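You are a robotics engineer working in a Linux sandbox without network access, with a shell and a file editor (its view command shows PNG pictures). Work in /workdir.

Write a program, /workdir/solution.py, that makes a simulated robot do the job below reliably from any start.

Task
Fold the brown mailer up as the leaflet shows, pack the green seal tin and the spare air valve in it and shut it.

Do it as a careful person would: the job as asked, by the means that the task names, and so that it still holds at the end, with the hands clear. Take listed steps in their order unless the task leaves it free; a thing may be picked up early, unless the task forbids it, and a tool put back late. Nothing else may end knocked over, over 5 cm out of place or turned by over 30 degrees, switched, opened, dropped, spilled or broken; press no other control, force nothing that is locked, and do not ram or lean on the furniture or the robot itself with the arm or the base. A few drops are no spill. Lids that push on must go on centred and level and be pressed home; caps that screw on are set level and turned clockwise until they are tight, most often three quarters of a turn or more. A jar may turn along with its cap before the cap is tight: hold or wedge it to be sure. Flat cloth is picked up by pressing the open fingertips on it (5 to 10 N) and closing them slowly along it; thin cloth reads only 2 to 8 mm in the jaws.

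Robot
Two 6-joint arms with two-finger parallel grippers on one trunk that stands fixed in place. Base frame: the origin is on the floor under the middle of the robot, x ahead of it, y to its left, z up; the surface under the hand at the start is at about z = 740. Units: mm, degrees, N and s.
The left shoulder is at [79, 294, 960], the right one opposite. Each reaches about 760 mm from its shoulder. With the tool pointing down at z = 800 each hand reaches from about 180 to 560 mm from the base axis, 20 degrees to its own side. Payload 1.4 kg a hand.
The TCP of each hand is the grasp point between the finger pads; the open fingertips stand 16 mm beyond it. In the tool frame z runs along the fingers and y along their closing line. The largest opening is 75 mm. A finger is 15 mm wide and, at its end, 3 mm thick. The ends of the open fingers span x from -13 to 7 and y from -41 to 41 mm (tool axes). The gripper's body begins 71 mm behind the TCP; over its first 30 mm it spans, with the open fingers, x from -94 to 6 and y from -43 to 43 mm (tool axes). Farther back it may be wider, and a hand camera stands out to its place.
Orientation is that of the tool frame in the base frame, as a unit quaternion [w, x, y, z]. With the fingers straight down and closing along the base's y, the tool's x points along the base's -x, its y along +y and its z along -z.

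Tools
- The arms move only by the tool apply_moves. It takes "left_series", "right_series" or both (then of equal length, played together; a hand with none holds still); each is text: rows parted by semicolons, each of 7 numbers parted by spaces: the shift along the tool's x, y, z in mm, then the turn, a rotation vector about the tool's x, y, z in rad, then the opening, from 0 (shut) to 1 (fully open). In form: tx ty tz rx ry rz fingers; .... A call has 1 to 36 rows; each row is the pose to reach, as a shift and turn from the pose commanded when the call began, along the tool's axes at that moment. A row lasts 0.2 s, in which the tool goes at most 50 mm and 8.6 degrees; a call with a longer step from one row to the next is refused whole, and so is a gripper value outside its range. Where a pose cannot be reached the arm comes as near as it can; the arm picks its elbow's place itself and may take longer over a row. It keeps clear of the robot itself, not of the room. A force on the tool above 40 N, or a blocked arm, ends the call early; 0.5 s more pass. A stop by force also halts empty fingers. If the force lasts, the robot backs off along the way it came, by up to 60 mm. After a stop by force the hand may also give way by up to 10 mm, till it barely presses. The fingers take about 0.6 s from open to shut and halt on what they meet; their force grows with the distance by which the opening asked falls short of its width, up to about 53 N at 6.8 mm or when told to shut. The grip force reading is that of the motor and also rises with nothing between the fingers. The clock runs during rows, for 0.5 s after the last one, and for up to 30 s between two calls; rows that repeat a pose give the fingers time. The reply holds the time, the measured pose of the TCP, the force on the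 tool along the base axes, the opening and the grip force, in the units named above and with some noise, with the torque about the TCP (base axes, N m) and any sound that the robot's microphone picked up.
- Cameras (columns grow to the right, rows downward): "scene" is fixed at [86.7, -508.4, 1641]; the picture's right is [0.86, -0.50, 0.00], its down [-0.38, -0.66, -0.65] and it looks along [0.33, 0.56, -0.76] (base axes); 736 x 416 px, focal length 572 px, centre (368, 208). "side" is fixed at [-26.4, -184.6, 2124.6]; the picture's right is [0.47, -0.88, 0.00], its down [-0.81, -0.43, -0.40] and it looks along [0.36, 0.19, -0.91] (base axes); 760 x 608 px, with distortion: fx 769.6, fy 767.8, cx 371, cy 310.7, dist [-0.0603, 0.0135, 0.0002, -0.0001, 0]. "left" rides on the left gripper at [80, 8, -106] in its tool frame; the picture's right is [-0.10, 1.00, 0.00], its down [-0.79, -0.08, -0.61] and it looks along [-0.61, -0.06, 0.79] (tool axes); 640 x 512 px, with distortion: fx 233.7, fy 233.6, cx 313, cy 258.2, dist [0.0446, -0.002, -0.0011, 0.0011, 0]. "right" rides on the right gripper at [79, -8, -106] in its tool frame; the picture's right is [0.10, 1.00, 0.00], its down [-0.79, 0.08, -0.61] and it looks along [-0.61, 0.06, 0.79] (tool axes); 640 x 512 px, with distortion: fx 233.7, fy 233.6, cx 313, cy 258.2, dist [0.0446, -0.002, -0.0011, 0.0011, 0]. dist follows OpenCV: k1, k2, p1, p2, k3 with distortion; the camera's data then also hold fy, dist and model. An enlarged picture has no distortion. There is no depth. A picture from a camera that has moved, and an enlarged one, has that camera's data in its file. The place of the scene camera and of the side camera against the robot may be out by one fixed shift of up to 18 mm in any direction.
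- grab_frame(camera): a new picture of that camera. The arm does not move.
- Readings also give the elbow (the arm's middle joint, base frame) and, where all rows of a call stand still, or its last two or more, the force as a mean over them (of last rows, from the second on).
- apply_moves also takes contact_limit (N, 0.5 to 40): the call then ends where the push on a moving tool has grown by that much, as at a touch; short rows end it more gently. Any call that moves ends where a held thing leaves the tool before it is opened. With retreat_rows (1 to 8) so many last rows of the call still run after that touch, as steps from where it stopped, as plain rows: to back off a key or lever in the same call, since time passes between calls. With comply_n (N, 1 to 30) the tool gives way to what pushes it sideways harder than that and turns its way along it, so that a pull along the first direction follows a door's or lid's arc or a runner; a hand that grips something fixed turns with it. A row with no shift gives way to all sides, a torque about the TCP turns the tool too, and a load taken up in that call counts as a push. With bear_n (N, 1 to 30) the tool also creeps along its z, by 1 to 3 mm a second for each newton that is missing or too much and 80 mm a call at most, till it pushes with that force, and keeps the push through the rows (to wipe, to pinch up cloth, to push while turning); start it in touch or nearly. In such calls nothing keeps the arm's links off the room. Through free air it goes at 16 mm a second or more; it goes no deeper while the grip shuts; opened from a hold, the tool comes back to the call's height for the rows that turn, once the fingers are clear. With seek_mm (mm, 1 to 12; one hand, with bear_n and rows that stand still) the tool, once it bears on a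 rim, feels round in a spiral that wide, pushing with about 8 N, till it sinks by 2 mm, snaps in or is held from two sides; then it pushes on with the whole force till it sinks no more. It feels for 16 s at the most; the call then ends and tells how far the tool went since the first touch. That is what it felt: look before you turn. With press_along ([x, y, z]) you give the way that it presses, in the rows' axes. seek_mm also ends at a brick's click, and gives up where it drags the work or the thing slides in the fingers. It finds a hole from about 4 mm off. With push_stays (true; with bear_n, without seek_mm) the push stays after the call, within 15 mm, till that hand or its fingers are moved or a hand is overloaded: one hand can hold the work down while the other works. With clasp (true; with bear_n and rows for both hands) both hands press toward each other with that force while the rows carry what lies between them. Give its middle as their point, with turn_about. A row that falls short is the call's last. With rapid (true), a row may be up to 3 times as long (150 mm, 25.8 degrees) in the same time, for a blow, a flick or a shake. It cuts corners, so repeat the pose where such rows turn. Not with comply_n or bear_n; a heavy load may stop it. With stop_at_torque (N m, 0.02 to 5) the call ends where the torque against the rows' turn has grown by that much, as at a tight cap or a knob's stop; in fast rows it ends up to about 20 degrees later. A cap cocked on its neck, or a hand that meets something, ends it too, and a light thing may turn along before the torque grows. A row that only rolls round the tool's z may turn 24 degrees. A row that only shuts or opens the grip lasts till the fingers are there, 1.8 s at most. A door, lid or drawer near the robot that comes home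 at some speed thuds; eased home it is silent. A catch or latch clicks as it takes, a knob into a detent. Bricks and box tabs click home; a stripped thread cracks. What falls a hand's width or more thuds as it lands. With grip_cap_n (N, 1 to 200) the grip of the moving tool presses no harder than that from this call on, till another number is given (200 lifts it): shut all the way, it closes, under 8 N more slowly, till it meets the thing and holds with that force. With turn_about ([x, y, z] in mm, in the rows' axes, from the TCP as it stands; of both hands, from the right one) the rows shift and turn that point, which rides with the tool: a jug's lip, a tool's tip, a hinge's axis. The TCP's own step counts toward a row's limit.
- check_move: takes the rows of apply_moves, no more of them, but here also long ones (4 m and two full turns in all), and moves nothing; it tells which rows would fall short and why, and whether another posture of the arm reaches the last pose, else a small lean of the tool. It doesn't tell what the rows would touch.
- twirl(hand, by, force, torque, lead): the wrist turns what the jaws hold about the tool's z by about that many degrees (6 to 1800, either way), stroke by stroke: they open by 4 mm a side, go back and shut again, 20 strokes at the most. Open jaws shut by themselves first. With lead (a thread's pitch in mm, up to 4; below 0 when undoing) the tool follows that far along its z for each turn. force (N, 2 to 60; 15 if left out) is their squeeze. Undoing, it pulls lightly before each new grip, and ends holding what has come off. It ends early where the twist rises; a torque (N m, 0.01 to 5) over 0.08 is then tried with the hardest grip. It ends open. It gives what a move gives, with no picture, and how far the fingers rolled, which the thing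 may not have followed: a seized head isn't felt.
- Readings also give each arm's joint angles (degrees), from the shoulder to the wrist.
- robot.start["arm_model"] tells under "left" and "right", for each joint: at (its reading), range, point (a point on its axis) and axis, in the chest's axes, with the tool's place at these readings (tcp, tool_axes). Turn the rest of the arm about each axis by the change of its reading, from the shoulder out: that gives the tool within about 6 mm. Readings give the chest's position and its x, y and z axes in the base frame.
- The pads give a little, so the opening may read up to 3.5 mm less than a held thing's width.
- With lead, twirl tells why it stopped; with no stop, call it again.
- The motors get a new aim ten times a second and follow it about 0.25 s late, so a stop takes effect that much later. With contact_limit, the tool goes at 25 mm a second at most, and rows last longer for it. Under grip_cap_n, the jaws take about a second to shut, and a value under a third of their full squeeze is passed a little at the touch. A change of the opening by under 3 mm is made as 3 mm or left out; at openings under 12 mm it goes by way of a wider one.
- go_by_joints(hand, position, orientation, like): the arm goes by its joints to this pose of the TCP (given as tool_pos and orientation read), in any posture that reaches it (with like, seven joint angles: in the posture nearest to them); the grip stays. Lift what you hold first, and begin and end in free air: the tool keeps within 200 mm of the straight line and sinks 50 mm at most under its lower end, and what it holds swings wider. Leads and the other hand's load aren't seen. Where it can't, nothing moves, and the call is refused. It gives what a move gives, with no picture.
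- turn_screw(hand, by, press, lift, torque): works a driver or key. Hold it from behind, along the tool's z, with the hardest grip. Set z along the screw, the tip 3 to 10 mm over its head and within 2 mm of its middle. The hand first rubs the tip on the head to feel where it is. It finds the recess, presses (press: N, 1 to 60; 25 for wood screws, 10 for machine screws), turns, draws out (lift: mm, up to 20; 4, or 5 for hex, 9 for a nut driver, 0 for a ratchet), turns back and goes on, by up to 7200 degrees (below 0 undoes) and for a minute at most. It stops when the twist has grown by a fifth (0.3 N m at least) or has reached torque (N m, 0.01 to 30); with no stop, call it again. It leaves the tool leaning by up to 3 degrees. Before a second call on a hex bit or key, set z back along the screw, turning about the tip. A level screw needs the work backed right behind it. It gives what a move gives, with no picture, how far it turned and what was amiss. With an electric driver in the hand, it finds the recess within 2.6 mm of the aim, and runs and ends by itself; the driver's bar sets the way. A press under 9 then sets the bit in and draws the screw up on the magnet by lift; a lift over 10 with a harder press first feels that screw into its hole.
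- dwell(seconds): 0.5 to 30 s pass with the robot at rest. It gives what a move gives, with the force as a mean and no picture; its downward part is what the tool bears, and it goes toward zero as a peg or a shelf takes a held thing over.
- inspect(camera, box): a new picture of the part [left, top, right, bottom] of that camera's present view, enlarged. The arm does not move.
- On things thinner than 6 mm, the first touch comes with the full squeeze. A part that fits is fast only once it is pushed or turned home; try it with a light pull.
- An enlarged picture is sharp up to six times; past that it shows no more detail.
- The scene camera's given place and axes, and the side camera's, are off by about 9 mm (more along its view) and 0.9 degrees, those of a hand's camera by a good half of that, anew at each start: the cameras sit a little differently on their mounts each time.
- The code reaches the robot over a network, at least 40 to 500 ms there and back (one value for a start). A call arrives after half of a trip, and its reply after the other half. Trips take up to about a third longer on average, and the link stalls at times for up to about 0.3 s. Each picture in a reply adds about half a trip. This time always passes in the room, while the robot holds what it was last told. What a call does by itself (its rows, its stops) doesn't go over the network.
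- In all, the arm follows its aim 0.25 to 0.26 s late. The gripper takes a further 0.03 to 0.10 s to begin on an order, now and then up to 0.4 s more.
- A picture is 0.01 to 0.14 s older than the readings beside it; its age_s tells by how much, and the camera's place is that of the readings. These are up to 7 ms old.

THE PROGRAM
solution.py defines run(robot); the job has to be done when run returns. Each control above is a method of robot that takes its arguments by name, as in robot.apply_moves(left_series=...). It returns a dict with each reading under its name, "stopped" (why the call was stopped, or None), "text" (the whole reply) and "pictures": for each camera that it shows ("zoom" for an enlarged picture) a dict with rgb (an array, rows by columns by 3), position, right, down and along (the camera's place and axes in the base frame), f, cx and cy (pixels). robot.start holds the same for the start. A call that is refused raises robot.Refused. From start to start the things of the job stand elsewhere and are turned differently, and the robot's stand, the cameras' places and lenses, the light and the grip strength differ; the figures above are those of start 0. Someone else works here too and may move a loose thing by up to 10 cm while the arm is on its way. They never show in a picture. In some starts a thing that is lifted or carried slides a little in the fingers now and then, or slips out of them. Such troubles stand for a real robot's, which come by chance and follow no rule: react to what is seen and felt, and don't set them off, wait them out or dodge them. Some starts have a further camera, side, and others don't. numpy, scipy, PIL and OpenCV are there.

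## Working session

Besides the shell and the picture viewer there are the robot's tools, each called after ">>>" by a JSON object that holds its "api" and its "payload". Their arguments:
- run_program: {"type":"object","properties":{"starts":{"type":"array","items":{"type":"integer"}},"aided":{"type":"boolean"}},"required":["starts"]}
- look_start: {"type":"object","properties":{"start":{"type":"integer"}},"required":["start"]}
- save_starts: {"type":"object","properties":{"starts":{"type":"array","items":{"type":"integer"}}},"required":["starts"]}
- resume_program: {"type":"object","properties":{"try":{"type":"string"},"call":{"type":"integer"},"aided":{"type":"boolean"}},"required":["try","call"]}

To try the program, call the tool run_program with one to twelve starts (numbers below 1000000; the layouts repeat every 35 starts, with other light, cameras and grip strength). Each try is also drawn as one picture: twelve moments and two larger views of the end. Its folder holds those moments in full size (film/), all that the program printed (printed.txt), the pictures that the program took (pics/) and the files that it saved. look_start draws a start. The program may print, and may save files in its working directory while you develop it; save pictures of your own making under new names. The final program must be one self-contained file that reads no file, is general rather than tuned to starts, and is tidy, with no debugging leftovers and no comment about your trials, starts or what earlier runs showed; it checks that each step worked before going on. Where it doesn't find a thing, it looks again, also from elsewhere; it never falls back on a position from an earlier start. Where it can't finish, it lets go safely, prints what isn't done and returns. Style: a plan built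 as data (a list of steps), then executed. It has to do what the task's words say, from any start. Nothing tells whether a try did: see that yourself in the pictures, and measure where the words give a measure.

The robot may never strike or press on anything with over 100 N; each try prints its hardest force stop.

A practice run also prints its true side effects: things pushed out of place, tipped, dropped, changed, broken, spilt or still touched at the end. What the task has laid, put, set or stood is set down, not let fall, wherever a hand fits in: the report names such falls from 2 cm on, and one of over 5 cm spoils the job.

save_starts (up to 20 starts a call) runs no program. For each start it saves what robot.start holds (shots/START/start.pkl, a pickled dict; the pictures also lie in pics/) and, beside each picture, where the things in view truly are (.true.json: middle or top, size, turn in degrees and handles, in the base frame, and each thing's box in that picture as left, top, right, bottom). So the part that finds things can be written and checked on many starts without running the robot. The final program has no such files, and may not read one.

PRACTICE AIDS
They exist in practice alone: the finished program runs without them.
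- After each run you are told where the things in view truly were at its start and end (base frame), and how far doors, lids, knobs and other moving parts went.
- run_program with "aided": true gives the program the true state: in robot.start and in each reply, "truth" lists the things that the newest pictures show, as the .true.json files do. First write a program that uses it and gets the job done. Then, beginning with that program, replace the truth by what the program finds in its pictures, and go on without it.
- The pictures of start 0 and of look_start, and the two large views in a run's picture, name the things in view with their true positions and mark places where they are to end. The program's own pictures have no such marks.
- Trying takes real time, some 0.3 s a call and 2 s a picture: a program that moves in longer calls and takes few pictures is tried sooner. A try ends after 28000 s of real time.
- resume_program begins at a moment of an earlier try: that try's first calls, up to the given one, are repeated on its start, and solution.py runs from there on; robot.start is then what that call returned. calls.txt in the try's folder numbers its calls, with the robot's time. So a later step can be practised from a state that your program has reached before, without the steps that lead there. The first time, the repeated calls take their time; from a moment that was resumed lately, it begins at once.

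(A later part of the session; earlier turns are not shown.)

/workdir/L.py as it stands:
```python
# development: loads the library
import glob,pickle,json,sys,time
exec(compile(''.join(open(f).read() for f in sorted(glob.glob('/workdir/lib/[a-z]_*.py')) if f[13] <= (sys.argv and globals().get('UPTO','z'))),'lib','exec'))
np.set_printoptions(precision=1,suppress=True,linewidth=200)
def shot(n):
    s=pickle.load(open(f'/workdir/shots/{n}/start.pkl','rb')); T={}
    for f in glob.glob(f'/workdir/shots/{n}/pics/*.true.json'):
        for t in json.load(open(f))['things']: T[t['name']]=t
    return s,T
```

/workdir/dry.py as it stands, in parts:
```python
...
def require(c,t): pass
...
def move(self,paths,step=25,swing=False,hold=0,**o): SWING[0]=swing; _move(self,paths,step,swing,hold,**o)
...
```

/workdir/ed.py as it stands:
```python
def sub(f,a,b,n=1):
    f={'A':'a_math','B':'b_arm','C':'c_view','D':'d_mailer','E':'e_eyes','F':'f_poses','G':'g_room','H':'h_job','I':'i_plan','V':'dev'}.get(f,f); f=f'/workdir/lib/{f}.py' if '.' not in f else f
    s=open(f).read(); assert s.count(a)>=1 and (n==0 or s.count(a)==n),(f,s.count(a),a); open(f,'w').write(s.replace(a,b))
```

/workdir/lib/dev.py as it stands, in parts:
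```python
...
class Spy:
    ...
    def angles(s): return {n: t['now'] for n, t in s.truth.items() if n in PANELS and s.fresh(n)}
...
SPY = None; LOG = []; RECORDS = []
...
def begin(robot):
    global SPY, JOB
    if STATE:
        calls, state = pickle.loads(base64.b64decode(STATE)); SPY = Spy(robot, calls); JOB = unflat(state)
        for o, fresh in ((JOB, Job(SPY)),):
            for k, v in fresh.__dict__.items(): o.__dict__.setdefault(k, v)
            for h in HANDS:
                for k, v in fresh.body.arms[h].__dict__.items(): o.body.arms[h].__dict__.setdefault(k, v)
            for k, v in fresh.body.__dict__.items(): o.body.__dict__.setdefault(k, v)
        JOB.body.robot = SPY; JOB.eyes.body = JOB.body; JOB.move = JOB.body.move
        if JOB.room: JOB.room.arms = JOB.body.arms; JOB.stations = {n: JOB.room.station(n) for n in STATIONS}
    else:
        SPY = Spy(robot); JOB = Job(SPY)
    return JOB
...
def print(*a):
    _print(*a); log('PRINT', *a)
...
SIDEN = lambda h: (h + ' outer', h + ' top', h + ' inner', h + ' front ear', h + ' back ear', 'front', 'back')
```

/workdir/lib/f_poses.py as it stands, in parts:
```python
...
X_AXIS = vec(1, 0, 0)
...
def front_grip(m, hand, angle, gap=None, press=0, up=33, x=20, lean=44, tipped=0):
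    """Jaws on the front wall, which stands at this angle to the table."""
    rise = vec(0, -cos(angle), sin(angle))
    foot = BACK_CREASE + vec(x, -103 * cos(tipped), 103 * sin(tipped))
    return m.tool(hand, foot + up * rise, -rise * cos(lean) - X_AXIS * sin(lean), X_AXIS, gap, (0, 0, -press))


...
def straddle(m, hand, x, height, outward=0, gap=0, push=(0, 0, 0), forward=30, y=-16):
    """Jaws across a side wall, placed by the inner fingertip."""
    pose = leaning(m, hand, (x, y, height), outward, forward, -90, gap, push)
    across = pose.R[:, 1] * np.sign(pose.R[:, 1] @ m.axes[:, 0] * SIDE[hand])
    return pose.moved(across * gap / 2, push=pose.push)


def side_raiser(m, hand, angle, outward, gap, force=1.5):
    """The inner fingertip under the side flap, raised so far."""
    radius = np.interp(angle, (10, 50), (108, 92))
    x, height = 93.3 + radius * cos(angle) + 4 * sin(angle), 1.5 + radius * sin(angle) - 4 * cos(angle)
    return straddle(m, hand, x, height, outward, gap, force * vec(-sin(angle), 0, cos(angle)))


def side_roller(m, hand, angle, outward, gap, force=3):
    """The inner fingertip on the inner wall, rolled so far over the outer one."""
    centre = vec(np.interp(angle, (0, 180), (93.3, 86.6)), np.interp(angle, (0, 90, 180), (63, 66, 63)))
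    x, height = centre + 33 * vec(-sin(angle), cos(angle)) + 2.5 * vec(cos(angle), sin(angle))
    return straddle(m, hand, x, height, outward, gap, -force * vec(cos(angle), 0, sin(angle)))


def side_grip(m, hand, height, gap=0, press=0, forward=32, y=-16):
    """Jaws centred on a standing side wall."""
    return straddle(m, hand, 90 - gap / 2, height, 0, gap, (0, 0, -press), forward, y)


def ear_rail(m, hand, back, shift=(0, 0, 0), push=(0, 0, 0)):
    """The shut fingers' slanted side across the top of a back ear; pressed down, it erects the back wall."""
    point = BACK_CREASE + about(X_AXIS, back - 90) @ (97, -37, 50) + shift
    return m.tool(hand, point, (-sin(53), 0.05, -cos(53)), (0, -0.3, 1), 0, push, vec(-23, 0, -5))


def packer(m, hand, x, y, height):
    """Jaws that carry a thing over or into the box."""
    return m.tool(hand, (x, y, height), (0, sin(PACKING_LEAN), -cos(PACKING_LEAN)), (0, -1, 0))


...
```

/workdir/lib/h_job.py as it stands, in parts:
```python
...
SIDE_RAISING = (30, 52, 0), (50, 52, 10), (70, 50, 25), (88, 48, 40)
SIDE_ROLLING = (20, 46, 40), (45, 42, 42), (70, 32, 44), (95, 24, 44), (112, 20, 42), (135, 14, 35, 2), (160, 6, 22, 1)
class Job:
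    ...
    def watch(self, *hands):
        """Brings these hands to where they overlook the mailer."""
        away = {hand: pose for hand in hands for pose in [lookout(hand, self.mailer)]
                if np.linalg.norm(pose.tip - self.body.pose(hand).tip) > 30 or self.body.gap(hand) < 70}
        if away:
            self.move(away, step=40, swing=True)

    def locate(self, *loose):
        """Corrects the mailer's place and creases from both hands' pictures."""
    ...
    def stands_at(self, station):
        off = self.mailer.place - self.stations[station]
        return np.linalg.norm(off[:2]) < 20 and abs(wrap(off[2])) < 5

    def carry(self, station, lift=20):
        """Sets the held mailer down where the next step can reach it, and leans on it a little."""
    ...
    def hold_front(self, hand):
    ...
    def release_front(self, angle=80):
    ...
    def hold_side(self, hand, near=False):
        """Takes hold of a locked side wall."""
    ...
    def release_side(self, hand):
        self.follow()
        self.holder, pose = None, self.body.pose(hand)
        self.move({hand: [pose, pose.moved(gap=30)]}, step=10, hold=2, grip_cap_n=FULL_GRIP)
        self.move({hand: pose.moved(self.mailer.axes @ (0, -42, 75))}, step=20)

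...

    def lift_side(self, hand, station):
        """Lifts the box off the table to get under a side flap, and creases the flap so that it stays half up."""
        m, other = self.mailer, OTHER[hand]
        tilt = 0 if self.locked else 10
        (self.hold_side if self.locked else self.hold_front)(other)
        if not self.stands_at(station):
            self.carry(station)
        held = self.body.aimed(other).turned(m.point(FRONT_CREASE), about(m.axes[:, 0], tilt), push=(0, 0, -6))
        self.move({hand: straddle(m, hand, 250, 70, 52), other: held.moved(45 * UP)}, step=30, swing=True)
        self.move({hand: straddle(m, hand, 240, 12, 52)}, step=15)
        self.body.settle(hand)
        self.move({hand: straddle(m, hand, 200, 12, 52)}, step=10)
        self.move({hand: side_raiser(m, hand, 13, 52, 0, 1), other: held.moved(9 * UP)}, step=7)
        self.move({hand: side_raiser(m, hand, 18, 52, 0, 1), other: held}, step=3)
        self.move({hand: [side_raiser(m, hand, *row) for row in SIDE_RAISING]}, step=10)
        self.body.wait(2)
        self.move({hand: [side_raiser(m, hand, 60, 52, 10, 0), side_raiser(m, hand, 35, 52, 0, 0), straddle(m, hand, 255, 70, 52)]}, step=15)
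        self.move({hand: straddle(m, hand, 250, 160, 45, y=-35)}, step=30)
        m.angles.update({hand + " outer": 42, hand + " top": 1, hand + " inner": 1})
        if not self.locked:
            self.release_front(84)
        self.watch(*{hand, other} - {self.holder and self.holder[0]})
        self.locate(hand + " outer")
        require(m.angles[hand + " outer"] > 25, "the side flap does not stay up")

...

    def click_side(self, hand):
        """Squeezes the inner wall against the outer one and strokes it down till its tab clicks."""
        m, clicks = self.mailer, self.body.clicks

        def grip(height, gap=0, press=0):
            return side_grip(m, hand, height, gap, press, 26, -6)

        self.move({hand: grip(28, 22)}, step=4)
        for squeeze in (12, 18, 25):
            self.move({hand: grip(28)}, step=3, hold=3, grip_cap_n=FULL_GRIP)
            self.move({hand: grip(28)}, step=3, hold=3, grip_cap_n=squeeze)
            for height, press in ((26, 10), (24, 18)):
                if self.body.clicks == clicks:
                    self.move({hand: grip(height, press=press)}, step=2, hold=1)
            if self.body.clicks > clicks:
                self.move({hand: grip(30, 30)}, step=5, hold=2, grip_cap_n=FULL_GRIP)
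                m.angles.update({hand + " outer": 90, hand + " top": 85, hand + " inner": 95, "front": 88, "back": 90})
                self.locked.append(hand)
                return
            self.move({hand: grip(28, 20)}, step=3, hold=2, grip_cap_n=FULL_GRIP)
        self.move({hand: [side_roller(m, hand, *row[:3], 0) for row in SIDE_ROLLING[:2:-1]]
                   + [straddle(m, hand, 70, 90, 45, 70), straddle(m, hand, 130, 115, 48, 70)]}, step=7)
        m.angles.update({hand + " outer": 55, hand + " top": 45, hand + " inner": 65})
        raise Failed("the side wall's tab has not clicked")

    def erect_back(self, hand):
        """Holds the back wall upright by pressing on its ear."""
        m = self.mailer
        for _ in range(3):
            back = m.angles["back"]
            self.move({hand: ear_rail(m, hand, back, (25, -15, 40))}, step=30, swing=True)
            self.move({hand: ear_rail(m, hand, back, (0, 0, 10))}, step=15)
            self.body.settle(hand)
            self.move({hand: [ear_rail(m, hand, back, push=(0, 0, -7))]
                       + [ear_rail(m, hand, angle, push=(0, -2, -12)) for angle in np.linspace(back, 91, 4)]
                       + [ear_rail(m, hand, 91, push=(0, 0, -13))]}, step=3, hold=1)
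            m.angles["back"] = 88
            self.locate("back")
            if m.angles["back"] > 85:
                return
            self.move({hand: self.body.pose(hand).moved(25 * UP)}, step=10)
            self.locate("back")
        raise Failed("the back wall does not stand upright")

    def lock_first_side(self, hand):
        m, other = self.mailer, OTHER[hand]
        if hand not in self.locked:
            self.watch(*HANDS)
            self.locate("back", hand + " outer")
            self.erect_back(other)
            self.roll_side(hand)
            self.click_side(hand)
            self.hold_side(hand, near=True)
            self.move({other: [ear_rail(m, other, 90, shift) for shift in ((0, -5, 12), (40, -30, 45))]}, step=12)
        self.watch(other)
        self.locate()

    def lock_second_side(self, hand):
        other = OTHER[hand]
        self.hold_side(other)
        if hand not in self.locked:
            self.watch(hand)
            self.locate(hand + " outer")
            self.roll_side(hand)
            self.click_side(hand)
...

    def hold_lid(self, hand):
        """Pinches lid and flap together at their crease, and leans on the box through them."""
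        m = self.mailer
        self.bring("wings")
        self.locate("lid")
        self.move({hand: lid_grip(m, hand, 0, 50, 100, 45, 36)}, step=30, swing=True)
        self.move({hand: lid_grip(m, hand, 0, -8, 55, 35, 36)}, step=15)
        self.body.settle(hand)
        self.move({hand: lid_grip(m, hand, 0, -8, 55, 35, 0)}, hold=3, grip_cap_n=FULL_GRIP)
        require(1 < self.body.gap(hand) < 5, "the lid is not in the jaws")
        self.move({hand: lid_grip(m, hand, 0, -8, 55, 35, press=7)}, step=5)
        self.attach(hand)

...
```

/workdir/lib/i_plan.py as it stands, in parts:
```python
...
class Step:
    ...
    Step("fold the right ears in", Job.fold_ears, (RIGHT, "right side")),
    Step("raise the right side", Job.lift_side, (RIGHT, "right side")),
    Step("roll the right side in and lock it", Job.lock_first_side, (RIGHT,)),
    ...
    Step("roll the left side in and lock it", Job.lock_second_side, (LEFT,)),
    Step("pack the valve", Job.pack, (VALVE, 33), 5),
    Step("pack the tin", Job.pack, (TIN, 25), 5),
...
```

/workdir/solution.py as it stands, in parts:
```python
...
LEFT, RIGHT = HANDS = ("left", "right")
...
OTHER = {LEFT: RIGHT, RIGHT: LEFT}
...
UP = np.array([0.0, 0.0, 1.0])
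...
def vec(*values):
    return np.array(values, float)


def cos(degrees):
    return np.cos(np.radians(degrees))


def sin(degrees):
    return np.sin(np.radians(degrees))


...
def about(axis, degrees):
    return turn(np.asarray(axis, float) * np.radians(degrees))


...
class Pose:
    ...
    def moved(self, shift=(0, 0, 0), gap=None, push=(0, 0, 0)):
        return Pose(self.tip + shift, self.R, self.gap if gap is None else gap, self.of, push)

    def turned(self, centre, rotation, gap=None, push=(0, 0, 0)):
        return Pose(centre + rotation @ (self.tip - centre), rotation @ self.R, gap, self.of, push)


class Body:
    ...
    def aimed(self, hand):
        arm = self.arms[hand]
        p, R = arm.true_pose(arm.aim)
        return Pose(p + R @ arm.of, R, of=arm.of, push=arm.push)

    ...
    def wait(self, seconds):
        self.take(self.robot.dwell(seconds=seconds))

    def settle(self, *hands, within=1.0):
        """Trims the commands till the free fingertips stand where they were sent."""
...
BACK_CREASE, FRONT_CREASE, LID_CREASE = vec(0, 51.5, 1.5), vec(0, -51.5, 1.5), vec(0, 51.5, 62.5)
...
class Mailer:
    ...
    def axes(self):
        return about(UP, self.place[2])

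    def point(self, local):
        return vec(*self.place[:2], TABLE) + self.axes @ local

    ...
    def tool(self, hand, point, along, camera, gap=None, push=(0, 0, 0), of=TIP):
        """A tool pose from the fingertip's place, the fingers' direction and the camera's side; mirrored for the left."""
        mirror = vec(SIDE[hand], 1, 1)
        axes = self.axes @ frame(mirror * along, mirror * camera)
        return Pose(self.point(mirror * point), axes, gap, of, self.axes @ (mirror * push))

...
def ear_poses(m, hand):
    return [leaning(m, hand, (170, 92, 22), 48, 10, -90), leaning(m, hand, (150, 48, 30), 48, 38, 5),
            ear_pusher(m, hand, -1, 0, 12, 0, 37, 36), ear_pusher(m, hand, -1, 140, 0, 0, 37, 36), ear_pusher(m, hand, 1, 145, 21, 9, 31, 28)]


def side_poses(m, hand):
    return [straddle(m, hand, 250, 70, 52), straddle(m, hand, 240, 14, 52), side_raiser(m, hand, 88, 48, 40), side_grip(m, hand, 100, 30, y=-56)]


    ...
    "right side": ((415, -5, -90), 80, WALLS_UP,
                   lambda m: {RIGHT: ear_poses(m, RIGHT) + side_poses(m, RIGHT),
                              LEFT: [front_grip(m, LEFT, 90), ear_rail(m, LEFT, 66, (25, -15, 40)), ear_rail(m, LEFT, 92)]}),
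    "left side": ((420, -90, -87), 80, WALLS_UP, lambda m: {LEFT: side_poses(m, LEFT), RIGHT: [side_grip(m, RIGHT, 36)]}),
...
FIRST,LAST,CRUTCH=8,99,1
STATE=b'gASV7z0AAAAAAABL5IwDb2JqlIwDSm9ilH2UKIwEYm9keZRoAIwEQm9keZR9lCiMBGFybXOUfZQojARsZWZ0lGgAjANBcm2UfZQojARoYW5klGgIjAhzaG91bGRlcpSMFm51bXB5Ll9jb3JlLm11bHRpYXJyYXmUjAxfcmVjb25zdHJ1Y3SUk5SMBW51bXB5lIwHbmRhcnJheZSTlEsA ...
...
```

```bash
cd /workdir; for r in 041 042 043 044; do echo "--- $r"; grep -v '^ *{' runs/${r}*/printed.txt | cut -c1-170 | grep -v '^[a-z]*_\|^chest\|^clock\|^right j' | head -24; done
```

```text
--- 041
holder [17.3 90.3  1.5]
pre [  26.8 -117.4   -1.9] [ 2.  5. 13.] 20 back=-0 lid=0 front=-0 RO=0 RBE=0 [478.0, 32.0, 742.0] -171.0
32 [ 23.5 -78.1  83.9] [ 7. -3. -2.] 19 back=0 lid=0 front=0 RO=0 RBE=0 [478.0, 33.0, 742.0] -171.0
rest [  24.8 -120.9   35. ] [-8.  2.  2.] 19 back=0 lid=0 front=0 RO=0 RBE=0 [478.0, 33.0, 742.0] -171.0
pre [  25.9 -117.7   -2.1] [-3.  9. 14.] 17 back=0 lid=0 front=0 RO=0 RBE=0 [478.0, 33.0, 742.0] -171.0
32 [ 25.2 -89.5  79.5] [ 7.  0. -2.] 18 back=26 lid=0 front=6 RO=0 RBE=0 [479.0, 27.0, 765.0] -171.0
rest [  23.6 -121.5   36.6] [-6.  2.  1.] 18 back=7 lid=0 front=1 RO=0 RBE=0 [478.0, 32.0, 748.0] -171.0
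2nd [ 25.1 -98.5  36. ] [ 6. -0. -3.] 18 back=17 lid=0 front=2 RO=1 RBE=0 [478.0, 31.0, 757.0] -171.0
28 [ 26.6 -79.   53. ] [ 4.  6. -2.] 18 back=28 lid=0 front=6 RO=1 RBE=0 [479.0, 27.0, 766.0] -171.0
45 [ 29.2 -23.7  71.7] [-0.  3.  3.] 18 back=44 lid=0 front=6 RO=1 RBE=0 [480.0, 18.0, 778.0] -171.0
65 [23.5 14.3 79.7] [-6.  4.  2.] 18 back=64 lid=0 front=1 RO=1 RBE=0 [483.0, 4.0, 788.0] -171.0
90 [22.6 54.8 86.9] [-6.  6.  3.] 18 back=92 lid=0 front=1 RO=1 RBE=0 [486.0, -20.0, 793.0] -171.0
CHECKPOINT s90 call 62
130 0 back=135 RO=-1 -> 77.5 110
130 0 back=136 RO=-1 -> 82.2 116
130 0 back=135 RO=-1 -> 84.0 122
130 5 back=136 RO=-1 -> 86.1 135
130 20 back=136 RO=-1 -> 86.3 162
130 0 back=136 RO=-1 -> 86.4 168
140 0 back=138 RO=-2 -> 86.5 175
later [29.  -8.4 57.3] [-0.  0.  3.] 17 back=86 lid=1 front=-1 RO=-1 RBE=0 [486.0, -15.0, 793.0] -171.0
--- 042
standing [  26.1 -250.2  153.7] [ 0.  0. -2.] 0.0 back=75 lid=0 front=-0 RFE=-0 [496.0, -9.0, 792.0] -173.0
   LIMIT right joint 4 [ 47.   59.3  22.5  87.3 -24.5  38. ]
around [ 41.9  16.6 132.9] [2. 4. 1.] 40.0 back=75 lid=0 front=-0 RFE=-0 [496.0, -9.0, 792.0] -173.0
pinched [ 39.7  16.9 134.7] [5. 6. 5.] 2.4 back=72 lid=0 front=2 RFE=-0 [497.0, -4.0, 791.0] -171.0
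down [ 41.2 -47.8  36.1] [ 4.  4. 10.] 2.4 back=68 lid=0 front=88 RFE=-0 [492.0, 31.0, 742.0] -171.0
112 [ 42.9 -35.2  32.5] [-1. -1. 10.] 2.4 back=68 lid=0 front=111 RFE=-0 [492.0, 31.0, 741.0] -171.0
138 [ 42.1 -25.   22.2] [ 1. -2. 11.] 2.4 back=56 lid=-0 front=138 RFE=-4 [494.0, 33.0, 742.0] -171.0
held [ 42.1 -25.   22.2] [ 1. -2. 11.] 2.4 back=56 lid=-0 front=139 RFE=-5 [494.0, 33.0, 741.0] -171.0
back [ 36.6 -58.6  37. ] [-3. -5.  7.] 2.4 back=59 lid=-0 front=88 RFE=-1 [495.0, 41.0, 742.0] -172.0
CHECKPOINT walls call 84
open [ 43.9 -49.9  32. ] [-3. -4. -1.] 40.4 back=59 lid=-0 front=82 RFE=-1 [495.0, 41.0, 741.0] -172.0
open [  25.5 -250.5  154.9] [ 2. -0. -0.] 0.0 back=59 lid=-0 front=82 RFE=-1 [495.0, 41.0, 741.0] -172.0
--- 043
top 135.6 135.4
rel 85.3
5s 85.1
fork 84.9
to 72.6 -> 74.3 74.3 fork 84
to 60.4 -> 64.4 64.4 fork 74
to 82.7 -> 76.2 76.2 fork 64
to 87.2 -> 82.4 81.4 fork 72
to 48.0 -> 58.4 58.8 fork 59
to 82.4 -> 76.3 76.3 fork 64
to 92.3 -> 82.6 81.5 fork 77
--- 044
   place [ 495.   41. -172.] was [ 474.7   33.4 -170.5] 
   place [449. -31. -90.] was [452. -25. -90.] 
CHECKPOINT turned call 88
fe [-67.5 -27.1  35.2] [ 7. -1. -4.] 0.0 LFE=138 front=89 [450.0, -32.0, 742.0] -91.
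fe rest [-134.8    3.9   72.8] [ 0. -1. -4.] 0.0 LFE=80 front=89 back=60 [450.0, -32.0, 742.0] -91.
behind [-126.1   97.4   31.4] [ 6. -0. -2.] 0.0 LBE=0 back=60 [450.0, -32.0, 742.0] -91.
be [-64.4  28.   41.1] [-4.  3.  3.] 0.0 LBE=33 back=76 LFE=80 [450.0, -31.0, 742.0] -90.
be rest [-199.5  -57.   119.5] [-7.  1. -1.] 0.0 LBE=33? back=76 LFE=80 [450.0, -31.0, 742.0] -90.
   place [451. -32. -91.] was [449. -31. -90.] 
   place [453. -30. -91.] was [451. -32. -91.] 
fe [ 69.7 -29.1  32.6] [ 6. -1. -2.] 0.0 RFE=134 front=90 [454.0, -26.0, 743.0] -90.
fe rest [138.1   1.1  68.7] [-6.  1.  2.] 0.0 RFE=78 front=90 back=74 [453.0, -26.0, 742.0] -91.
behind [127.8  82.9  28.8] [10. -2. -4.] 0.0 RBE=0 back=74 [453.0, -27.0, 742.0] -91.
be [66.  27.  38.3] [-3. -2.  3.] 0.0 RBE=26 back=77 RFE=78 [444.0, -28.0, 742.0] -92.
be rest [200.6 -58.5 119.1] [-7. -1. -0.] 0.0 RBE=26? back=77 RFE=78 [444.0, -28.0, 742.0] -92.
CHECKPOINT ears call 139
```

```bash
cd /workdir; cat > mk.py <<'E'
# usage: mk.py [final] [first=N last=N crutch=N ck=RUN,RUN name=CK extra=file]
import sys,base64,glob,pickle
o=dict(a.split('=') if '=' in a else (a,1) for a in sys.argv[1:])
src=''.join(open(f).read() for f in sorted(glob.glob('/workdir/lib/[a-z]_*.py')))
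if 'final' not in o:
    src+=open('/workdir/lib/dev.py').read()
    first=o.get('first','0'); states=[]
    for ck in (o['ck'].split(',') if 'ck' in o else []):
        for f in sorted(glob.glob(f"/workdir/runs/{ck}/ck_{o.get('name',first)}.pkl") or glob.glob(f"/workdir/runs/{ck}_*/ck_{o.get('name',first)}.pkl")):
            raw=open(f,'rb').read(); states.append(base64.b64encode(raw)); print('resume',f.split('/')[-2],'call',pickle.loads(raw)[0])
    src+=f"FIRST,LAST,CRUTCH={first},{o.get('last',99)},{o.get('crutch',0)}\nSTATE={states!r}\n"
    for f in (o['extra'].split(',') if 'extra' in o else []): src+=open(f).read()
open('/workdir/solution.py','w').write(src); compile(src,'solution.py','exec')
E
cat > /tmp/e.py <<'E'
from ed import sub
sub('V',"calls, state = pickle.loads(base64.b64decode(STATE)); SPY","calls, state = min((pickle.loads(base64.b64decode(s)) for s in STATE), key=lambda s: sum(np.abs(vec(*s[1][2]['body'][2]['reply'][h + '_tool_pos']) - robot.start[h + '_tool_pos']).sum() for h in HANDS) + abs(s[1][2]['body'][2]['reply']['clock'] - robot.start['clock'])); SPY")
import re
s=open('lib/f_poses.py').read()
a=s.index('def ear_rail'); b=s.index('def packer')
s=s[:a]+'''def back_pusher(m, hand, back, x=100, behind=7, force=0):
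    """A shut fingertip behind a wing's root, while back wall and lid stand at this angle."""
    lean = about(X_AXIS, back - 90)
    return m.tool(hand, BACK_CREASE + lean @ (x, behind, 112), (-sin(58), 0, -cos(58)), (0, -0.3, 1), 0, lean @ (0, -force, 0))


'''+s[b:]
open('lib/f_poses.py','w').write(s)
sub('G',"""{RIGHT: ear_poses(m, RIGHT) + side_poses(m, RIGHT),
                              LEFT: [front_grip(m, LEFT, 90), ear_rail(m, LEFT, 66, (25, -15, 40)), ear_rail(m, LEFT, 92)]}),""","""{RIGHT: ear_poses(m, RIGHT) + side_poses(m, RIGHT) + [back_pusher(m, RIGHT, 66, behind=22)],
                              LEFT: [front_grip(m, LEFT, 90)]}),""")
s=open('lib/h_job.py').read()
a=s.index('    def lift_side'); b=s.index('    def click_side')
s=s[:a]+'''    def erect_back(self, hand):
        """Pushes the back wall upright again; the hands have leaned it back while they worked in the box."""
        m = self.mailer
        self.hold_front(OTHER[hand])
        start = m.angles["back"]
        self.move({hand: back_pusher(m, hand, start, 175, 22)}, step=35, swing=True)
        self.move({hand: back_pusher(m, hand, start, behind=22)}, step=18)
        self.move({hand: [back_pusher(m, hand, angle, force=2) for angle in np.linspace(start, 100, 5)]}, step=10)
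        self.body.wait(3)
        self.move({hand: [back_pusher(m, hand, 76), back_pusher(m, hand, 76, 175)]}, step=15)
        m.angles["back"] = 82
        self.watch(hand)
        self.locate("back")
        require(m.angles["back"] > 78, "the back wall does not stay up")

    def lift_side(self, hand):
        """Lifts the box off the table to get a fingertip under a side flap."""
        m, other = self.mailer, OTHER[hand]
        held = self.body.aimed(other).moved(push=(0, 0, -7))
        tilted = held.turned(m.point(FRONT_CREASE), about(m.axes[:, 0], 0 if self.locked else 8))
        self.move({hand: straddle(m, hand, 250, 70, 52), other: tilted.moved(45 * UP)}, step=30, swing=True)
        self.move({hand: straddle(m, hand, 240, 12, 52)}, step=15)
        self.body.settle(hand)
        self.move({hand: straddle(m, hand, 200, 12, 52)}, step=10)
        self.move({hand: side_raiser(m, hand, 13, 52, 0, 1), other: held.moved(10 * UP)}, step=7)
        self.move({hand: side_raiser(m, hand, 18, 52, 0, 1), other: held}, step=3)
        m.angles[hand + " outer"] = 14
        self.locate(hand + " outer")

    def roll_side(self, hand):
        """Pushes the outer wall upright and rolls the inner wall over the ears and down."""
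        m = self.mailer
        self.move({hand: [side_raiser(m, hand, *row) for row in SIDE_RAISING]}, step=10)
        self.move({hand: [side_roller(m, hand, *row) for row in SIDE_ROLLING[:4]]}, step=7)
        m.angles.update({hand + " outer": 89, hand + " top": 70, hand + " inner": 30, hand + " front ear": 89, hand + " back ear": 89})
        self.locate()
        self.move({hand: [side_roller(m, hand, *row) for row in SIDE_ROLLING[4:]]}, step=4)

'''+s[b:]
a=s.index('    def erect_back',s.index('    def click_side')); b=s.index('    def hold_lid')
s=s[:a]+'''    def lock_side(self, hand, station):
        other = OTHER[hand]
        (self.hold_side if self.locked else self.hold_front)(other)
        if not self.stands_at(station):
            self.carry(station)
        self.lift_side(hand)
        self.roll_side(hand)
        self.click_side(hand)
        if len(self.locked) == 1:
            held = self.holder
            self.hold_side(hand, near=True)
            held, self.holder = self.holder, held
            self.release_front(90)
            self.holder = held
            self.watch(other)
            self.locate()
        else:
            self.move({hand: self.body.aimed(hand).moved(self.mailer.axes @ (0, -42, 75))}, step=20)
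            self.carry("wings")
            self.release_side(other)

'''+s[b:]
open('lib/h_job.py','w').write(s)
s=open('lib/i_plan.py').read()
a=s.index('    Step("raise the right side"'); b=s.index('    Step("pack the valve"')
s=s[:a]+'''    Step("stand the back wall upright", Job.erect_back, (RIGHT,)),
    Step("roll the right side in and lock it", Job.lock_side, (RIGHT, "right side"), 1),
    Step("roll the left side in and lock it", Job.lock_side, (LEFT, "left side"), 1),
'''+s[b:]
open('lib/i_plan.py','w').write(s)
E
python3 /tmp/e.py 2>&1 || PYTHONPATH=/workdir python3 /tmp/e.py; cat dry.py
```

```text
# development: plays the plan kinematically and reports tight clearances.  usage: dry.py first last layouts...
exec(open('/workdir/L.py').read())
import inspect
from clear import cloud, cKDTree
import os; ONLY=os.environ.get('ONLY','').split()
first,last=int(sys.argv[1]),int(sys.argv[2])
SRC=''.join(open(f).read() for f in sorted(glob.glob('/workdir/lib/[a-z]_*.py'))).split('\n')
def require(c,t): pass
def panel_cloud(name):
    o=np.array(PANELS[name][3],np.float32); g=np.stack(np.meshgrid(np.arange(o[:,0].min(),o[:,0].max()+.1,3),np.arange(o[:,1].min(),o[:,1].max()+.1,3)),-1).reshape(-1,2)
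    g=g[[cv2.pointPolygonTest(o,(float(a),float(b)),False)>=0 for a,b in g]]; g=np.r_[g,o,RIMS[name][0,:,:2]]
    return np.c_[g,np.zeros(len(g))]
TREE={n:cKDTree(panel_cloud(n)) for n in PANELS}
def frames(m):
    F={None:(m.axes,m.point((0,0,1.5)))}; angles={**m.angles,'base':m.angles['back']*m.tipped}
    for name,(parent,hinge,axis,_) in PANELS.items():
        (R,p),hinge,fold=F[parent],vec(*hinge,0),about((*axis,0),angles[name]); F[name]=R@fold,p+R@(hinge-fold@hinge)
    return F
def panel_gap(P,only=None):
    best=(1e9,None,0)
    for name,(R,p) in frames(J.mailer).items():
        if name is None or (only and name not in only): continue
        d=TREE[name].query((P-p)@R,distance_upper_bound=30)[0]-1.5; i=d.argmin()
        if d[i]<best[0]: best=(d[i],name,i)
    return best
def leaf_gap(P): return Room(None,0,*ROOMS[n][1:]).leaflet_gap(P).min()
def setreply(b,h):
    arm=b.arms[h]; p,R=arm.forward(arm.aim); x,y,z,w=Rotation.from_matrix(R).as_quat()
    b.reply[h+'_tool_pos']=p; b.reply[h+'_orientation']=[w,x,y,z]; b.reply[h+'_finger_gap']=75*arm.opening; b.reply['stopped']=None
def flatcloud(arm,q,opening):
    c=cloud(arm,*arm.true_pose(q),5*round(15*opening)); return np.concatenate(list(c.values())),np.concatenate([[k]*len(v) for k,v in c.items()])
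def where():
    return [f for f in inspect.stack() if isinstance(f.frame.f_locals.get('self'),Job) and f.filename=='lib']
def play(self,sent,options):
    n=len(next(iter(sent.values()))); worst={}; M=J.mailer; fr=where(); fn=fr[0].function
    def note(k,v,lim,txt):
        if v<lim and v<worst.get(k,(1e9,))[0]: worst[k]=(v,txt)
    still={h:flatcloud(a,a.aim,a.opening) for h,a in self.arms.items() if h not in sent}
    for i in sorted(set(range(n-1,-1,-2))):
        C=dict(still)
        for h,row in sent.items():
            _,op,q,lead,push=row[i]; C[h]=P,K=flatcloud(self.arms[h],q,op)
            sl=np.minimum(q-JOINT_LOW,JOINT_HIGH-q); note(h[0]+'J',sl.min(),3,f'J{sl.argmin()+1} row {i}/{n}')
            m=K!='finger'; j=P[m,2].argmin(); note(h[0]+'table',P[m,2][j]-TABLE,12,K[m][j]); note(h[0]+'tipz',P[~m,2].min()-TABLE,-3,'')
            low=(P[:,2]<930)&(K!='fore')
            if low.any(): note(h[0]+'trunk',P[low,0].min()-150,15,'')
            note(h[0]+'leaf',leaf_gap(P),25,'')
            if M is None or (J.holder and J.holder[0]==h) or fn in ('carry',): continue
            if SWING[0]:
                d,name,j=panel_gap(P); note(h[0]+'swing',d,12,f'{K[j]}-{name} row {i}/{n}')
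            elif i==n-1:
                d,name,j=panel_gap(P[m]); note(h[0]+'panel',d,6,f'{K[m][j]}-{name}')
            if M.angles['back']>45 and M.angles['lid']<10 and not M.tipped and fn not in ('hold_lid','fold_wing','fold_flap','tuck_flap'):
                d,name,j=panel_gap(P,('lid','flap','left wing','right wing')); note(h[0]+'lid',d,8,f'{K[j]}-{name} row {i}/{n}')
        d,j=cKDTree(C['left'][0]).query(C['right'][0],distance_upper_bound=60); k=d.argmin()
        if d[k]<60: note('hands',d[k],25,f"{C['left'][1][j[k]]}-{C['right'][1][k]} row {i}/{n}")
    for h,row in sent.items():
        arm=self.arms[h]; arm.command,arm.opening,arm.aim,arm.lead,arm.push=row[-1]; setreply(self,h)
    ROWS[0]+=n+3; L=fr[0].frame.f_locals
    if fn=='stroke_blank' and '35) for' in SRC[fr[0].lineno-1] and not SWING[0]:
        mid=L['middle']+.9*L['shift']; M.place[2]=wrap(M.place[2]+.85*L['angle']*(len(sent)==2)); M.place[:2]=(mid-M.axes@BLANK_MIDDLE)[:2]
    if fn=='pry_front_edge': M.angles['back']=5
    if fn=='click_side' and 'press' in L: self.clicks+=1
    if ONLY: worst={k:v for k,v in worst.items() if any(o in k for o in ONLY)}
    if worst: print('  ',STEP[0],'<'.join(f'{f.function}:{f.lineno}' for f in fr[:2]),'; '.join(f'{k} {v:.0f} {t}' for k,(v,t) in worst.items()))
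Body.play=play; _move=Body.move; SWING=[0]; STEP=[0]
def move(self,paths,step=25,swing=False,hold=0,**o): SWING[0]=swing; _move(self,paths,step,swing,hold,**o)
Body.move=move
def jump(self,h,pose):
    arm=self.arms[h]; arm.aim=arm.motors(pose.p,pose.R); setreply(self,h); self.resync(h)
Body.jump=jump; Body.wait=lambda s,t: ROWS.__setitem__(0,ROWS[0]+5*t)
class V:
    card=table=0
    def from_above(s,*a): return [0]
Eyes.look=Eyes.grab=lambda s,h:V(); Eyes.find_mount=Eyes.sight_blank=lambda *a:True; Eyes.miss=[]
def locate(self,*loose):
    self.follow()
    if self.holder: self.attach(self.holder[0])
Job.locate=locate
def match_blank(e,y): return (J.mailer or Mailer([*T['brown mailer']['centre'][:2],T['brown mailer']['yaw']])),1
real_table=find_table
def find_table(v): return EDGE
ROOMS=pickle.load(open('/workdir/rooms.pkl','rb'))
for n,v in {2:(500,126,5),8:(435,130,-9),11:(489,229,15),18:(538,102,-1),12:(557,233,3),20:(473,226,9),21:(552,233,6),34:(491,192,0),0:(602,177,14),22:(660,330,0),23:(504,220,-6),29:(620,130,0),32:(680,240,0),25:(660,268,-3),26:(620,130,15),4:(480,230,0)}.items(): ROOMS[n]=(0,vec(*v[:2],TABLE),v[2])
def find_leaflet(v,e): return ROOMS[n][1:]
ITEM={}
def find_thing(v,name):
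    fr=where()[0]
    if fr.function=='find' and J.seen.get(name) is not None: ITEM[name]=J.seen[name],(ITEM[name][1] if np.linalg.norm(J.seen[name]-ITEM[name][0])<1 else 0)
    return (0,*ITEM[name])
class Fake: Refused=Failed
_np_sort=np.sort
for n in map(int,sys.argv[3:]):
    s,T=shot(n); Fake.start=s; ROWS=[0]; LEAF=T.get('leaflet'); EDGE=_edge=None
    EDGE=real_table([View(s['pictures'][c]) for c in ('scene','left','right')])
    for name,k in ((TIN,'green seal tin'),(VALVE,'spare air valve')): ITEM[name]=(vec(*T[k]['centre'][:2]),T[k]['yaw']) if k in T else (vec(400,-450),0)
    print('layout',n,'edge',EDGE,ITEM,ROOMS[n][1:])
    J=Job(Fake); J.body.reply=dict(s); J.eyes.sightings=[]
    for i,st in enumerate(PLAN[:last]):
        STEP[0]=i
        if i<first: 
            import io,contextlib
            with contextlib.redirect_stdout(io.StringIO()): st.action(J,*st.arguments)
        else: st.action(J,*st.arguments)
    print('   time',round(ROWS[0]*0.2))
```

```bash
cd /workdir; grep -n "def erect_back\|def lock_side\|def lift_side\|def roll_side\|def click_side" lib/h_job.py; grep -c back_pusher lib/f_poses.py; python3 dry.py 8 11 17 2 2>&1 | cut -c1-170
cat > x/tr.py <<'E'
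TRACE={'erect_back','roll_side','click_side'}; TRACE_PIC='left'; TRACE_NAMES=(*SIDEN(RIGHT)[:3],*SIDEN(LEFT)[:3],'front','back','lid','right wing')
E
python3 mk.py first=8 last=10 crutch=1 ck=075_start17,075_start2,075_start4 extra=x/tr.py
```

```text
513:    def erect_back(self, hand):
528:    def lift_side(self, hand):
542:    def roll_side(self, hand):
551:    def click_side(self, hand):
576:    def lock_side(self, hand, station):
1
layout 17 edge 249.0 {'tin': (array([373., 213.]), -3.0), 'valve': (array([ 382., -257.]), 108.0)} (array([633., 244., 740.]), -6)
   8 erect_back:1470 rlid -1 finger-right wing row 4/5
   8 erect_back:1471 rlid -1 finger-right wing row 1/10
   8 erect_back:1473 rlid -1 finger-right wing row 4/9
   9 release_front:1119<lock_side:1539 hands 21 carriage-j5 row 3/4
   10 roll_side:1497<lock_side:1533 llid 8 carriage-flap row 6/9
   10 click_side:1509<lock_side:1534 llid -1 finger-lid row 3/4; lpanel -0 carriage-lid
   10 click_side:1511<lock_side:1534 llid -1 carriage-lid row 1/4; lpanel -1 carriage-lid
   10 click_side:1512<lock_side:1534 llid -1 carriage-lid row 1/4; lpanel -1 carriage-lid
   10 click_side:1515<lock_side:1534 llid -1 finger-left wing row 3/4; lpanel -1 carriage-left wing
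   10 click_side:1517<lock_side:1534 llid -1 finger-lid row 1/4; lpanel -0 carriage-left wing
   10 lock_side:1544 llid 3 finger-left wing row 0/5
   time 372
layout 2 edge 156.0 {'tin': (array([331., 299.]), -179.0), 'valve': (array([ 314., -303.]), 92.0)} (array([500., 126., 740.]), 5)
   8 erect_back:1470 rlid -1 finger-right wing row 4/5
   8 erect_back:1471 rlid -1 finger-right wing row 1/10
   8 erect_back:1473 rlid -1 finger-right wing row 4/9
   9 release_front:1119<lock_side:1539 hands 23 carriage-j5 row 3/4
   10 roll_side:1497<lock_side:1533 llid 8 carriage-flap row 6/9
   10 click_side:1509<lock_side:1534 llid -1 finger-lid row 3/4; lpanel -0 carriage-lid
   10 click_side:1511<lock_side:1534 llid -1 carriage-lid row 1/4; lpanel -1 carriage-lid
   10 click_side:1512<lock_side:1534 llid -1 carriage-lid row 1/4; lpanel -1 carriage-lid
   10 click_side:1515<lock_side:1534 llid -1 finger-left wing row 3/4; lpanel -1 carriage-left wing
   10 click_side:1517<lock_side:1534 llid -1 finger-lid row 1/4; lpanel -0 carriage-left wing
   10 lock_side:1544 llid 3 finger-left wing row 0/5
   time 374
resume 075_start17 call 228
resume 075_start2 call 212
resume 075_start4 call 218
```

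```bash
cd /workdir; python3 - <<'E'
from ed import sub
sub('H',"return side_grip(m, hand, height, gap, press, 26, -6)","return side_grip(m, hand, height, gap, press, 30, -12)")
E
python3 dry.py 9 11 17 2>&1 | cut -c1-170; python3 mk.py first=8 last=10 crutch=1 ck=075_start17,075_start2,075_start4 extra=x/tr.py
```

```text
layout 17 edge 249.0 {'tin': (array([373., 213.]), -3.0), 'valve': (array([ 382., -257.]), 108.0)} (array([633., 244., 740.]), -6)
   9 release_front:1119<lock_side:1539 hands 21 carriage-j5 row 3/4
   10 roll_side:1497<lock_side:1533 llid 8 carriage-flap row 6/9
   10 click_side:1509<lock_side:1534 llid 8 finger-lid row 1/2
   10 click_side:1511<lock_side:1534 llid 8 finger-lid row 1/4
   10 click_side:1512<lock_side:1534 llid 8 finger-lid row 1/4
   10 click_side:1515<lock_side:1534 llid 8 finger-left wing row 3/4
   10 click_side:1517<lock_side:1534 llid 8 finger-lid row 1/4
   time 371
resume 075_start17 call 228
resume 075_start2 call 212
resume 075_start4 call 218
```

>>> {"api": "resume_program", "payload": {"try": "075_start17", "call": 228, "aided": true}}

```text
start 17: the program ran to its end; ended at 536 s after 71 calls; force stops 0; side effects: none; picture: runs/080_start17/film.png
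truly, at the start (base frame, mm): brown mailer middle [478.0, 32.0, 741.0], turned -171.0 degrees; green seal tin middle [373.0, 213.0, 748.0], turned -3.0 degrees; brown mailer inside top [479.0, 28.0, 743.0], turned -171.0 degrees; spare air valve middle [382.0, -257.0, 749.0], turned 108.0 degrees; brown mailer right front ear middle [355.0, 95.0, 741.0], turned to -0.0 degrees (shut 90.0, open 0.0); brown mailer right lid wing middle [400.0, -144.0, 741.0], turned to 0.0 degrees (shut 90.0, open 0.0); brown mailer right back ear middle [379.0, -64.0, 741.0], turned to 0.0 degrees (shut 90.0, open 0.0); brown mailer front wall middle [466.0, 113.0, 741.0], turned to 0.0 degrees (shut 90.0, open 0.0); brown mailer right inner wall middle [290.0, 3.0, 741.0], turned to -0.0 degrees (shut 90.0, open 0.0); brown mailer right wall top middle [322.0, 8.0, 741.0], turned to -0.0 degrees (shut 90.0, open 0.0); brown mailer right outer wall middle [356.0, 13.0, 741.0], turned to -0.0 degrees (shut 90.0, open 0.0); brown mailer lid middle [503.0, -128.0, 741.0], turned to -0.0 degrees (shut 90.0, open 0.0); brown mailer back wall middle [491.0, -49.0, 741.0], turned to -0.0 degrees (shut 90.0, open 0.0); brown mailer tuck flap middle [515.0, -204.0, 741.0], turned to -0.0 degrees (shut 90.0, open 0.0); brown mailer left front ear middle [577.0, 129.0, 741.0], turned to -0.0 degrees (shut 90.0, open 0.0); brown mailer left outer wall middle [601.0, 51.0, 741.0], turned to -0.0 degrees (shut 90.0, open 0.0)
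truly, at the end (base frame, mm): brown mailer middle [416.0, 10.0, 741.0], turned -94.0 degrees; green seal tin middle [393.0, 300.0, 748.0], turned -5.0 degrees; brown mailer inside top [420.0, 10.0, 743.0], turned -94.0 degrees; spare air valve middle [378.0, -429.0, 749.0], turned 178.0 degrees; brown mailer left front ear middle [388.0, 105.0, 774.0], turned to 81.2 degrees (shut 90.0, open 0.0); brown mailer front wall middle [360.0, 14.0, 771.0], turned to 81.2 degrees (shut 90.0, open 0.0); brown mailer left back ear middle [460.0, 102.0, 776.0], turned to 77.8 degrees (shut 90.0, open 0.0); brown mailer left outer wall middle [424.0, 134.0, 742.0], turned to 0.0 degrees (shut 90.0, open 0.0); brown mailer left wall top middle [426.0, 168.0, 742.0], turned to -0.0 degrees (shut 90.0, open 0.0); brown mailer left lid wing middle [505.0, 109.0, 848.0], turned to 0.1 degrees (shut 90.0, open 0.0); brown mailer right inner wall middle [404.0, -165.0, 773.0], turned to -0.0 degrees (shut 90.0, open 0.0); brown mailer left inner wall middle [428.0, 200.0, 742.0], turned to 0.0 degrees (shut 90.0, open 0.0); brown mailer back wall middle [476.0, 6.0, 771.0], turned to 73.6 degrees (shut 90.0, open 0.0); brown mailer right lid wing middle [491.0, -99.0, 848.0], turned to 1.4 degrees (shut 90.0, open 0.0); brown mailer lid middle [498.0, 5.0, 848.0], turned to 0.0 degrees (shut 90.0, open 0.0); brown mailer right front ear middle [364.0, -96.0, 772.0], turned to 30.7 degrees (shut 90.0, open 0.0)
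truly, parts that move: brown mailer right front ear turns from 90 (shut) to 0 (open) degrees: -0 at the start, -0 to 77.1 on the way, 30.7 at the end; brown mailer right lid wing turns from 90 (shut) to 0 (open) degrees: 0 at the start, 0 to 13.9 on the way, 1.4 at the end; brown mailer right back ear turns from 90 (shut) to 0 (open) degrees: 0 at the start, 0 to 75 on the way, 75 at the end; brown mailer front wall turns from 90 (shut) to 0 (open) degrees: 0 at the start, 0 to 92.4 on the way, 81.2 at the end; brown mailer right inner wall turns from 90 (shut) to 0 (open) degrees: -0 at the start, -0.1 to 10.6 on the way, -0 at the end; brown mailer right wall top turns from 90 (shut) to 0 (open) degrees: -0 at the start, -0 to 103.6 on the way, 53.3 at the end; brown mailer right outer wall turns from 90 (shut) to 0 (open) degrees: -0 at the start, -0 to 12.3 on the way, 1.8 at the end; brown mailer lid turns from 90 (shut) to 0 (open) degrees: -0 at the start, -0.9 to -0 on the way, 0 at the end
roll the right side in and lock it: the side wall's tab has not clicked
NOT DONE 9 roll the right side in and lock it
```

```bash
cd /workdir; cut -c1-200 runs/080*/log.txt | head -22; ls runs/080*/pics | grep png | head -20 | tr '\n' ' '
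```

```text
 228  435 == 8 stand the back wall upright
 230  441    erect_back:1469: l [-18 -54  31] F[-5 -1 20] g2 r [179 116  96] F[-3 -8  2] g0 RO=1 RT=0 RI=-0 LO=0 LT=-0 LI=0 front=92 back=66 lid=-1 RW=0
 232  443    erect_back:1470: l [-18 -54  31] F[-4 -2 19] g2 r [102 117  96] F[ 1 10 -4] g0 RO=1 RT=0 RI=-0 LO=0 LT=-0 LI=0 front=92 back=67 lid=-1 RW=0
 234  447    erect_back:1471: l [-18 -54  31] F[-5  0 21] g2 r [104  43 113] F[ 2 10 -2] g0 RO=0 RT=0 RI=-0 LO=0 LT=-0 LI=0 front=92 back=93 lid=-0 RW=14
 237  454    erect_back:1473: l [-17 -54  31] F[-5 -1 20] g2 r [179  85 108] F[-2 -4  1] g0 RO=0 RT=0 RI=-0 LO=0 LT=-0 LI=0 front=92 back=79 lid=0 RW=2
 240  461    erect_back:1475: l [-17 -54  31] F[-5 -1 20] g2 r [178 -89 150] F[0 5 1] g75 RO=0 RT=0 RI=-0 LO=0 LT=-0 LI=0 front=92 back=79 lid=0 RW=2
 242  461  loc erect_back:1476 [413  11 -92] err [-1.9  0.1  0.3] front=92 LFE=81 LBE=78 back=79(+1) RFE=77 RBE=75  mis 0.00 0.3s 
 242  461 == 9 roll the right side in and lock it
 253  478  loc lift_side:1491 [419  15 -92] err [-2.7  1.5  0.9] front=90 LFE=81 LBE=78 back=74 RFE=77 RBE=75 RO=12(+10) RI=11(-10) RT=12(-11)  mis 0.01 0.4s BAD
 255  482    roll_side:1496: l [-16 -51  31] F[-5  0 20] g2 r [110 -18  84] F[ 2  0 -5] g40 RO=12 RT=104 RI=9 LO=0 LT=-0 LI=0 front=90 back=74 lid=0 RW=1
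 257  486    roll_side:1497: l [-16 -51  31] F[-5  0 20] g2 r [ 71 -18  61] F[ 2 -4  7] g43 RO=2 RT=54 RI=-0 LO=0 LT=-0 LI=0 front=91 back=74 lid=0 RW=1
 259  486  loc roll_side:1499 [420  14 -91] err [-3.7 -0.6 -0.2] front=91 LFE=81 LBE=78 back=74 RFE=64(+25) RBE=75(+14) RT=54(+16)  mis 0.01 0.3s 
 261  490    roll_side:1500: l [-19 -51  31] F[-5  1 18] g2 r [ 80 -15  38] F[ 3 -3  4] g22 RO=2 RT=54 RI=-0 LO=0 LT=-0 LI=0 front=91 back=74 lid=0 RW=1
 263  491    click_side:1509: l [-19 -51  31] F[-6 -1 19] g2 r [ 84 -13  33] F[ 3 -4  2] g22 RO=2 RT=54 RI=-0 LO=0 LT=-0 LI=0 front=91 back=74 lid=0 RW=1
 265  493    click_side:1511: l [-19 -51  31] F[-6 -1 19] g2 r [ 87 -14  31] F[ 4 -4  2] g0 RO=2 RT=54 RI=-0 LO=0 LT=-0 LI=0 front=91 back=74 lid=0 RW=1
 267  496    click_side:1512: l [-19 -51  31] F[-5 -1 19] g2 r [ 87 -14  31] F[ 3 -4  2] g0 RO=2 RT=54 RI=-0 LO=0 LT=-0 LI=0 front=91 back=74 lid=0 RW=1
 269  498    click_side:1515: l [-19 -51  31] F[-7 -1 20] g2 r [ 92 -18  21] F[-1  2  6] g0 RO=2 RT=54 RI=-0 LO=0 LT=-0 LI=0 front=91 back=74 lid=0 RW=1
 271  499    click_side:1515: l [-19 -51  31] F[-6 -1 19] g2 r [ 95 -18  14] F[ 2  1 14] g0 RO=2 RT=54 RI=-0 LO=0 LT=-0 LI=0 front=91 back=74 lid=0 RW=1
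 273  502    click_side:1521: l [-18 -52  31] F[-5 -2 17] g2 r [ 92 -16  32] F[-1  2 -3] g20 RO=2 RT=53 RI=-0 LO=0 LT=-0 LI=0 front=91 back=74 lid=0 RW=1
 275  504    click_side:1511: l [-18 -52  31] F[-5  0 18] g2 r [ 93 -16  31] F[-4  4 -3] g0 RO=2 RT=53 RI=-0 LO=0 LT=-0 LI=0 front=91 back=74 lid=0 RW=1
 277  506    click_side:1512: l [-18 -52  31] F[-5 -1 18] g2 r [ 93 -16  31] F[-4  5 -3] g0 RO=2 RT=53 RI=-0 LO=0 LT=-0 LI=0 front=91 back=74 lid=0 RW=1
 279  508    click_side:1515: l [-18 -52  31] F[-5 -1 18] g2 r [ 96 -22  18] F[2 1 7] g0 RO=2 RT=53 RI=-0 LO=0 LT=-0 LI=0 front=91 back=74 lid=0 RW=1
268_right.png 270_left.png 272_left.png 274_left.png 277_left.png 281_left.png 282_left.png 283_right.png 293_left.png 294_right.png 296_left.png 299_left.png 300_left.png 301_right.png 303_left.png 305_left.png 307_left.png 309_left.png 311_left.png 313_left.png 
```

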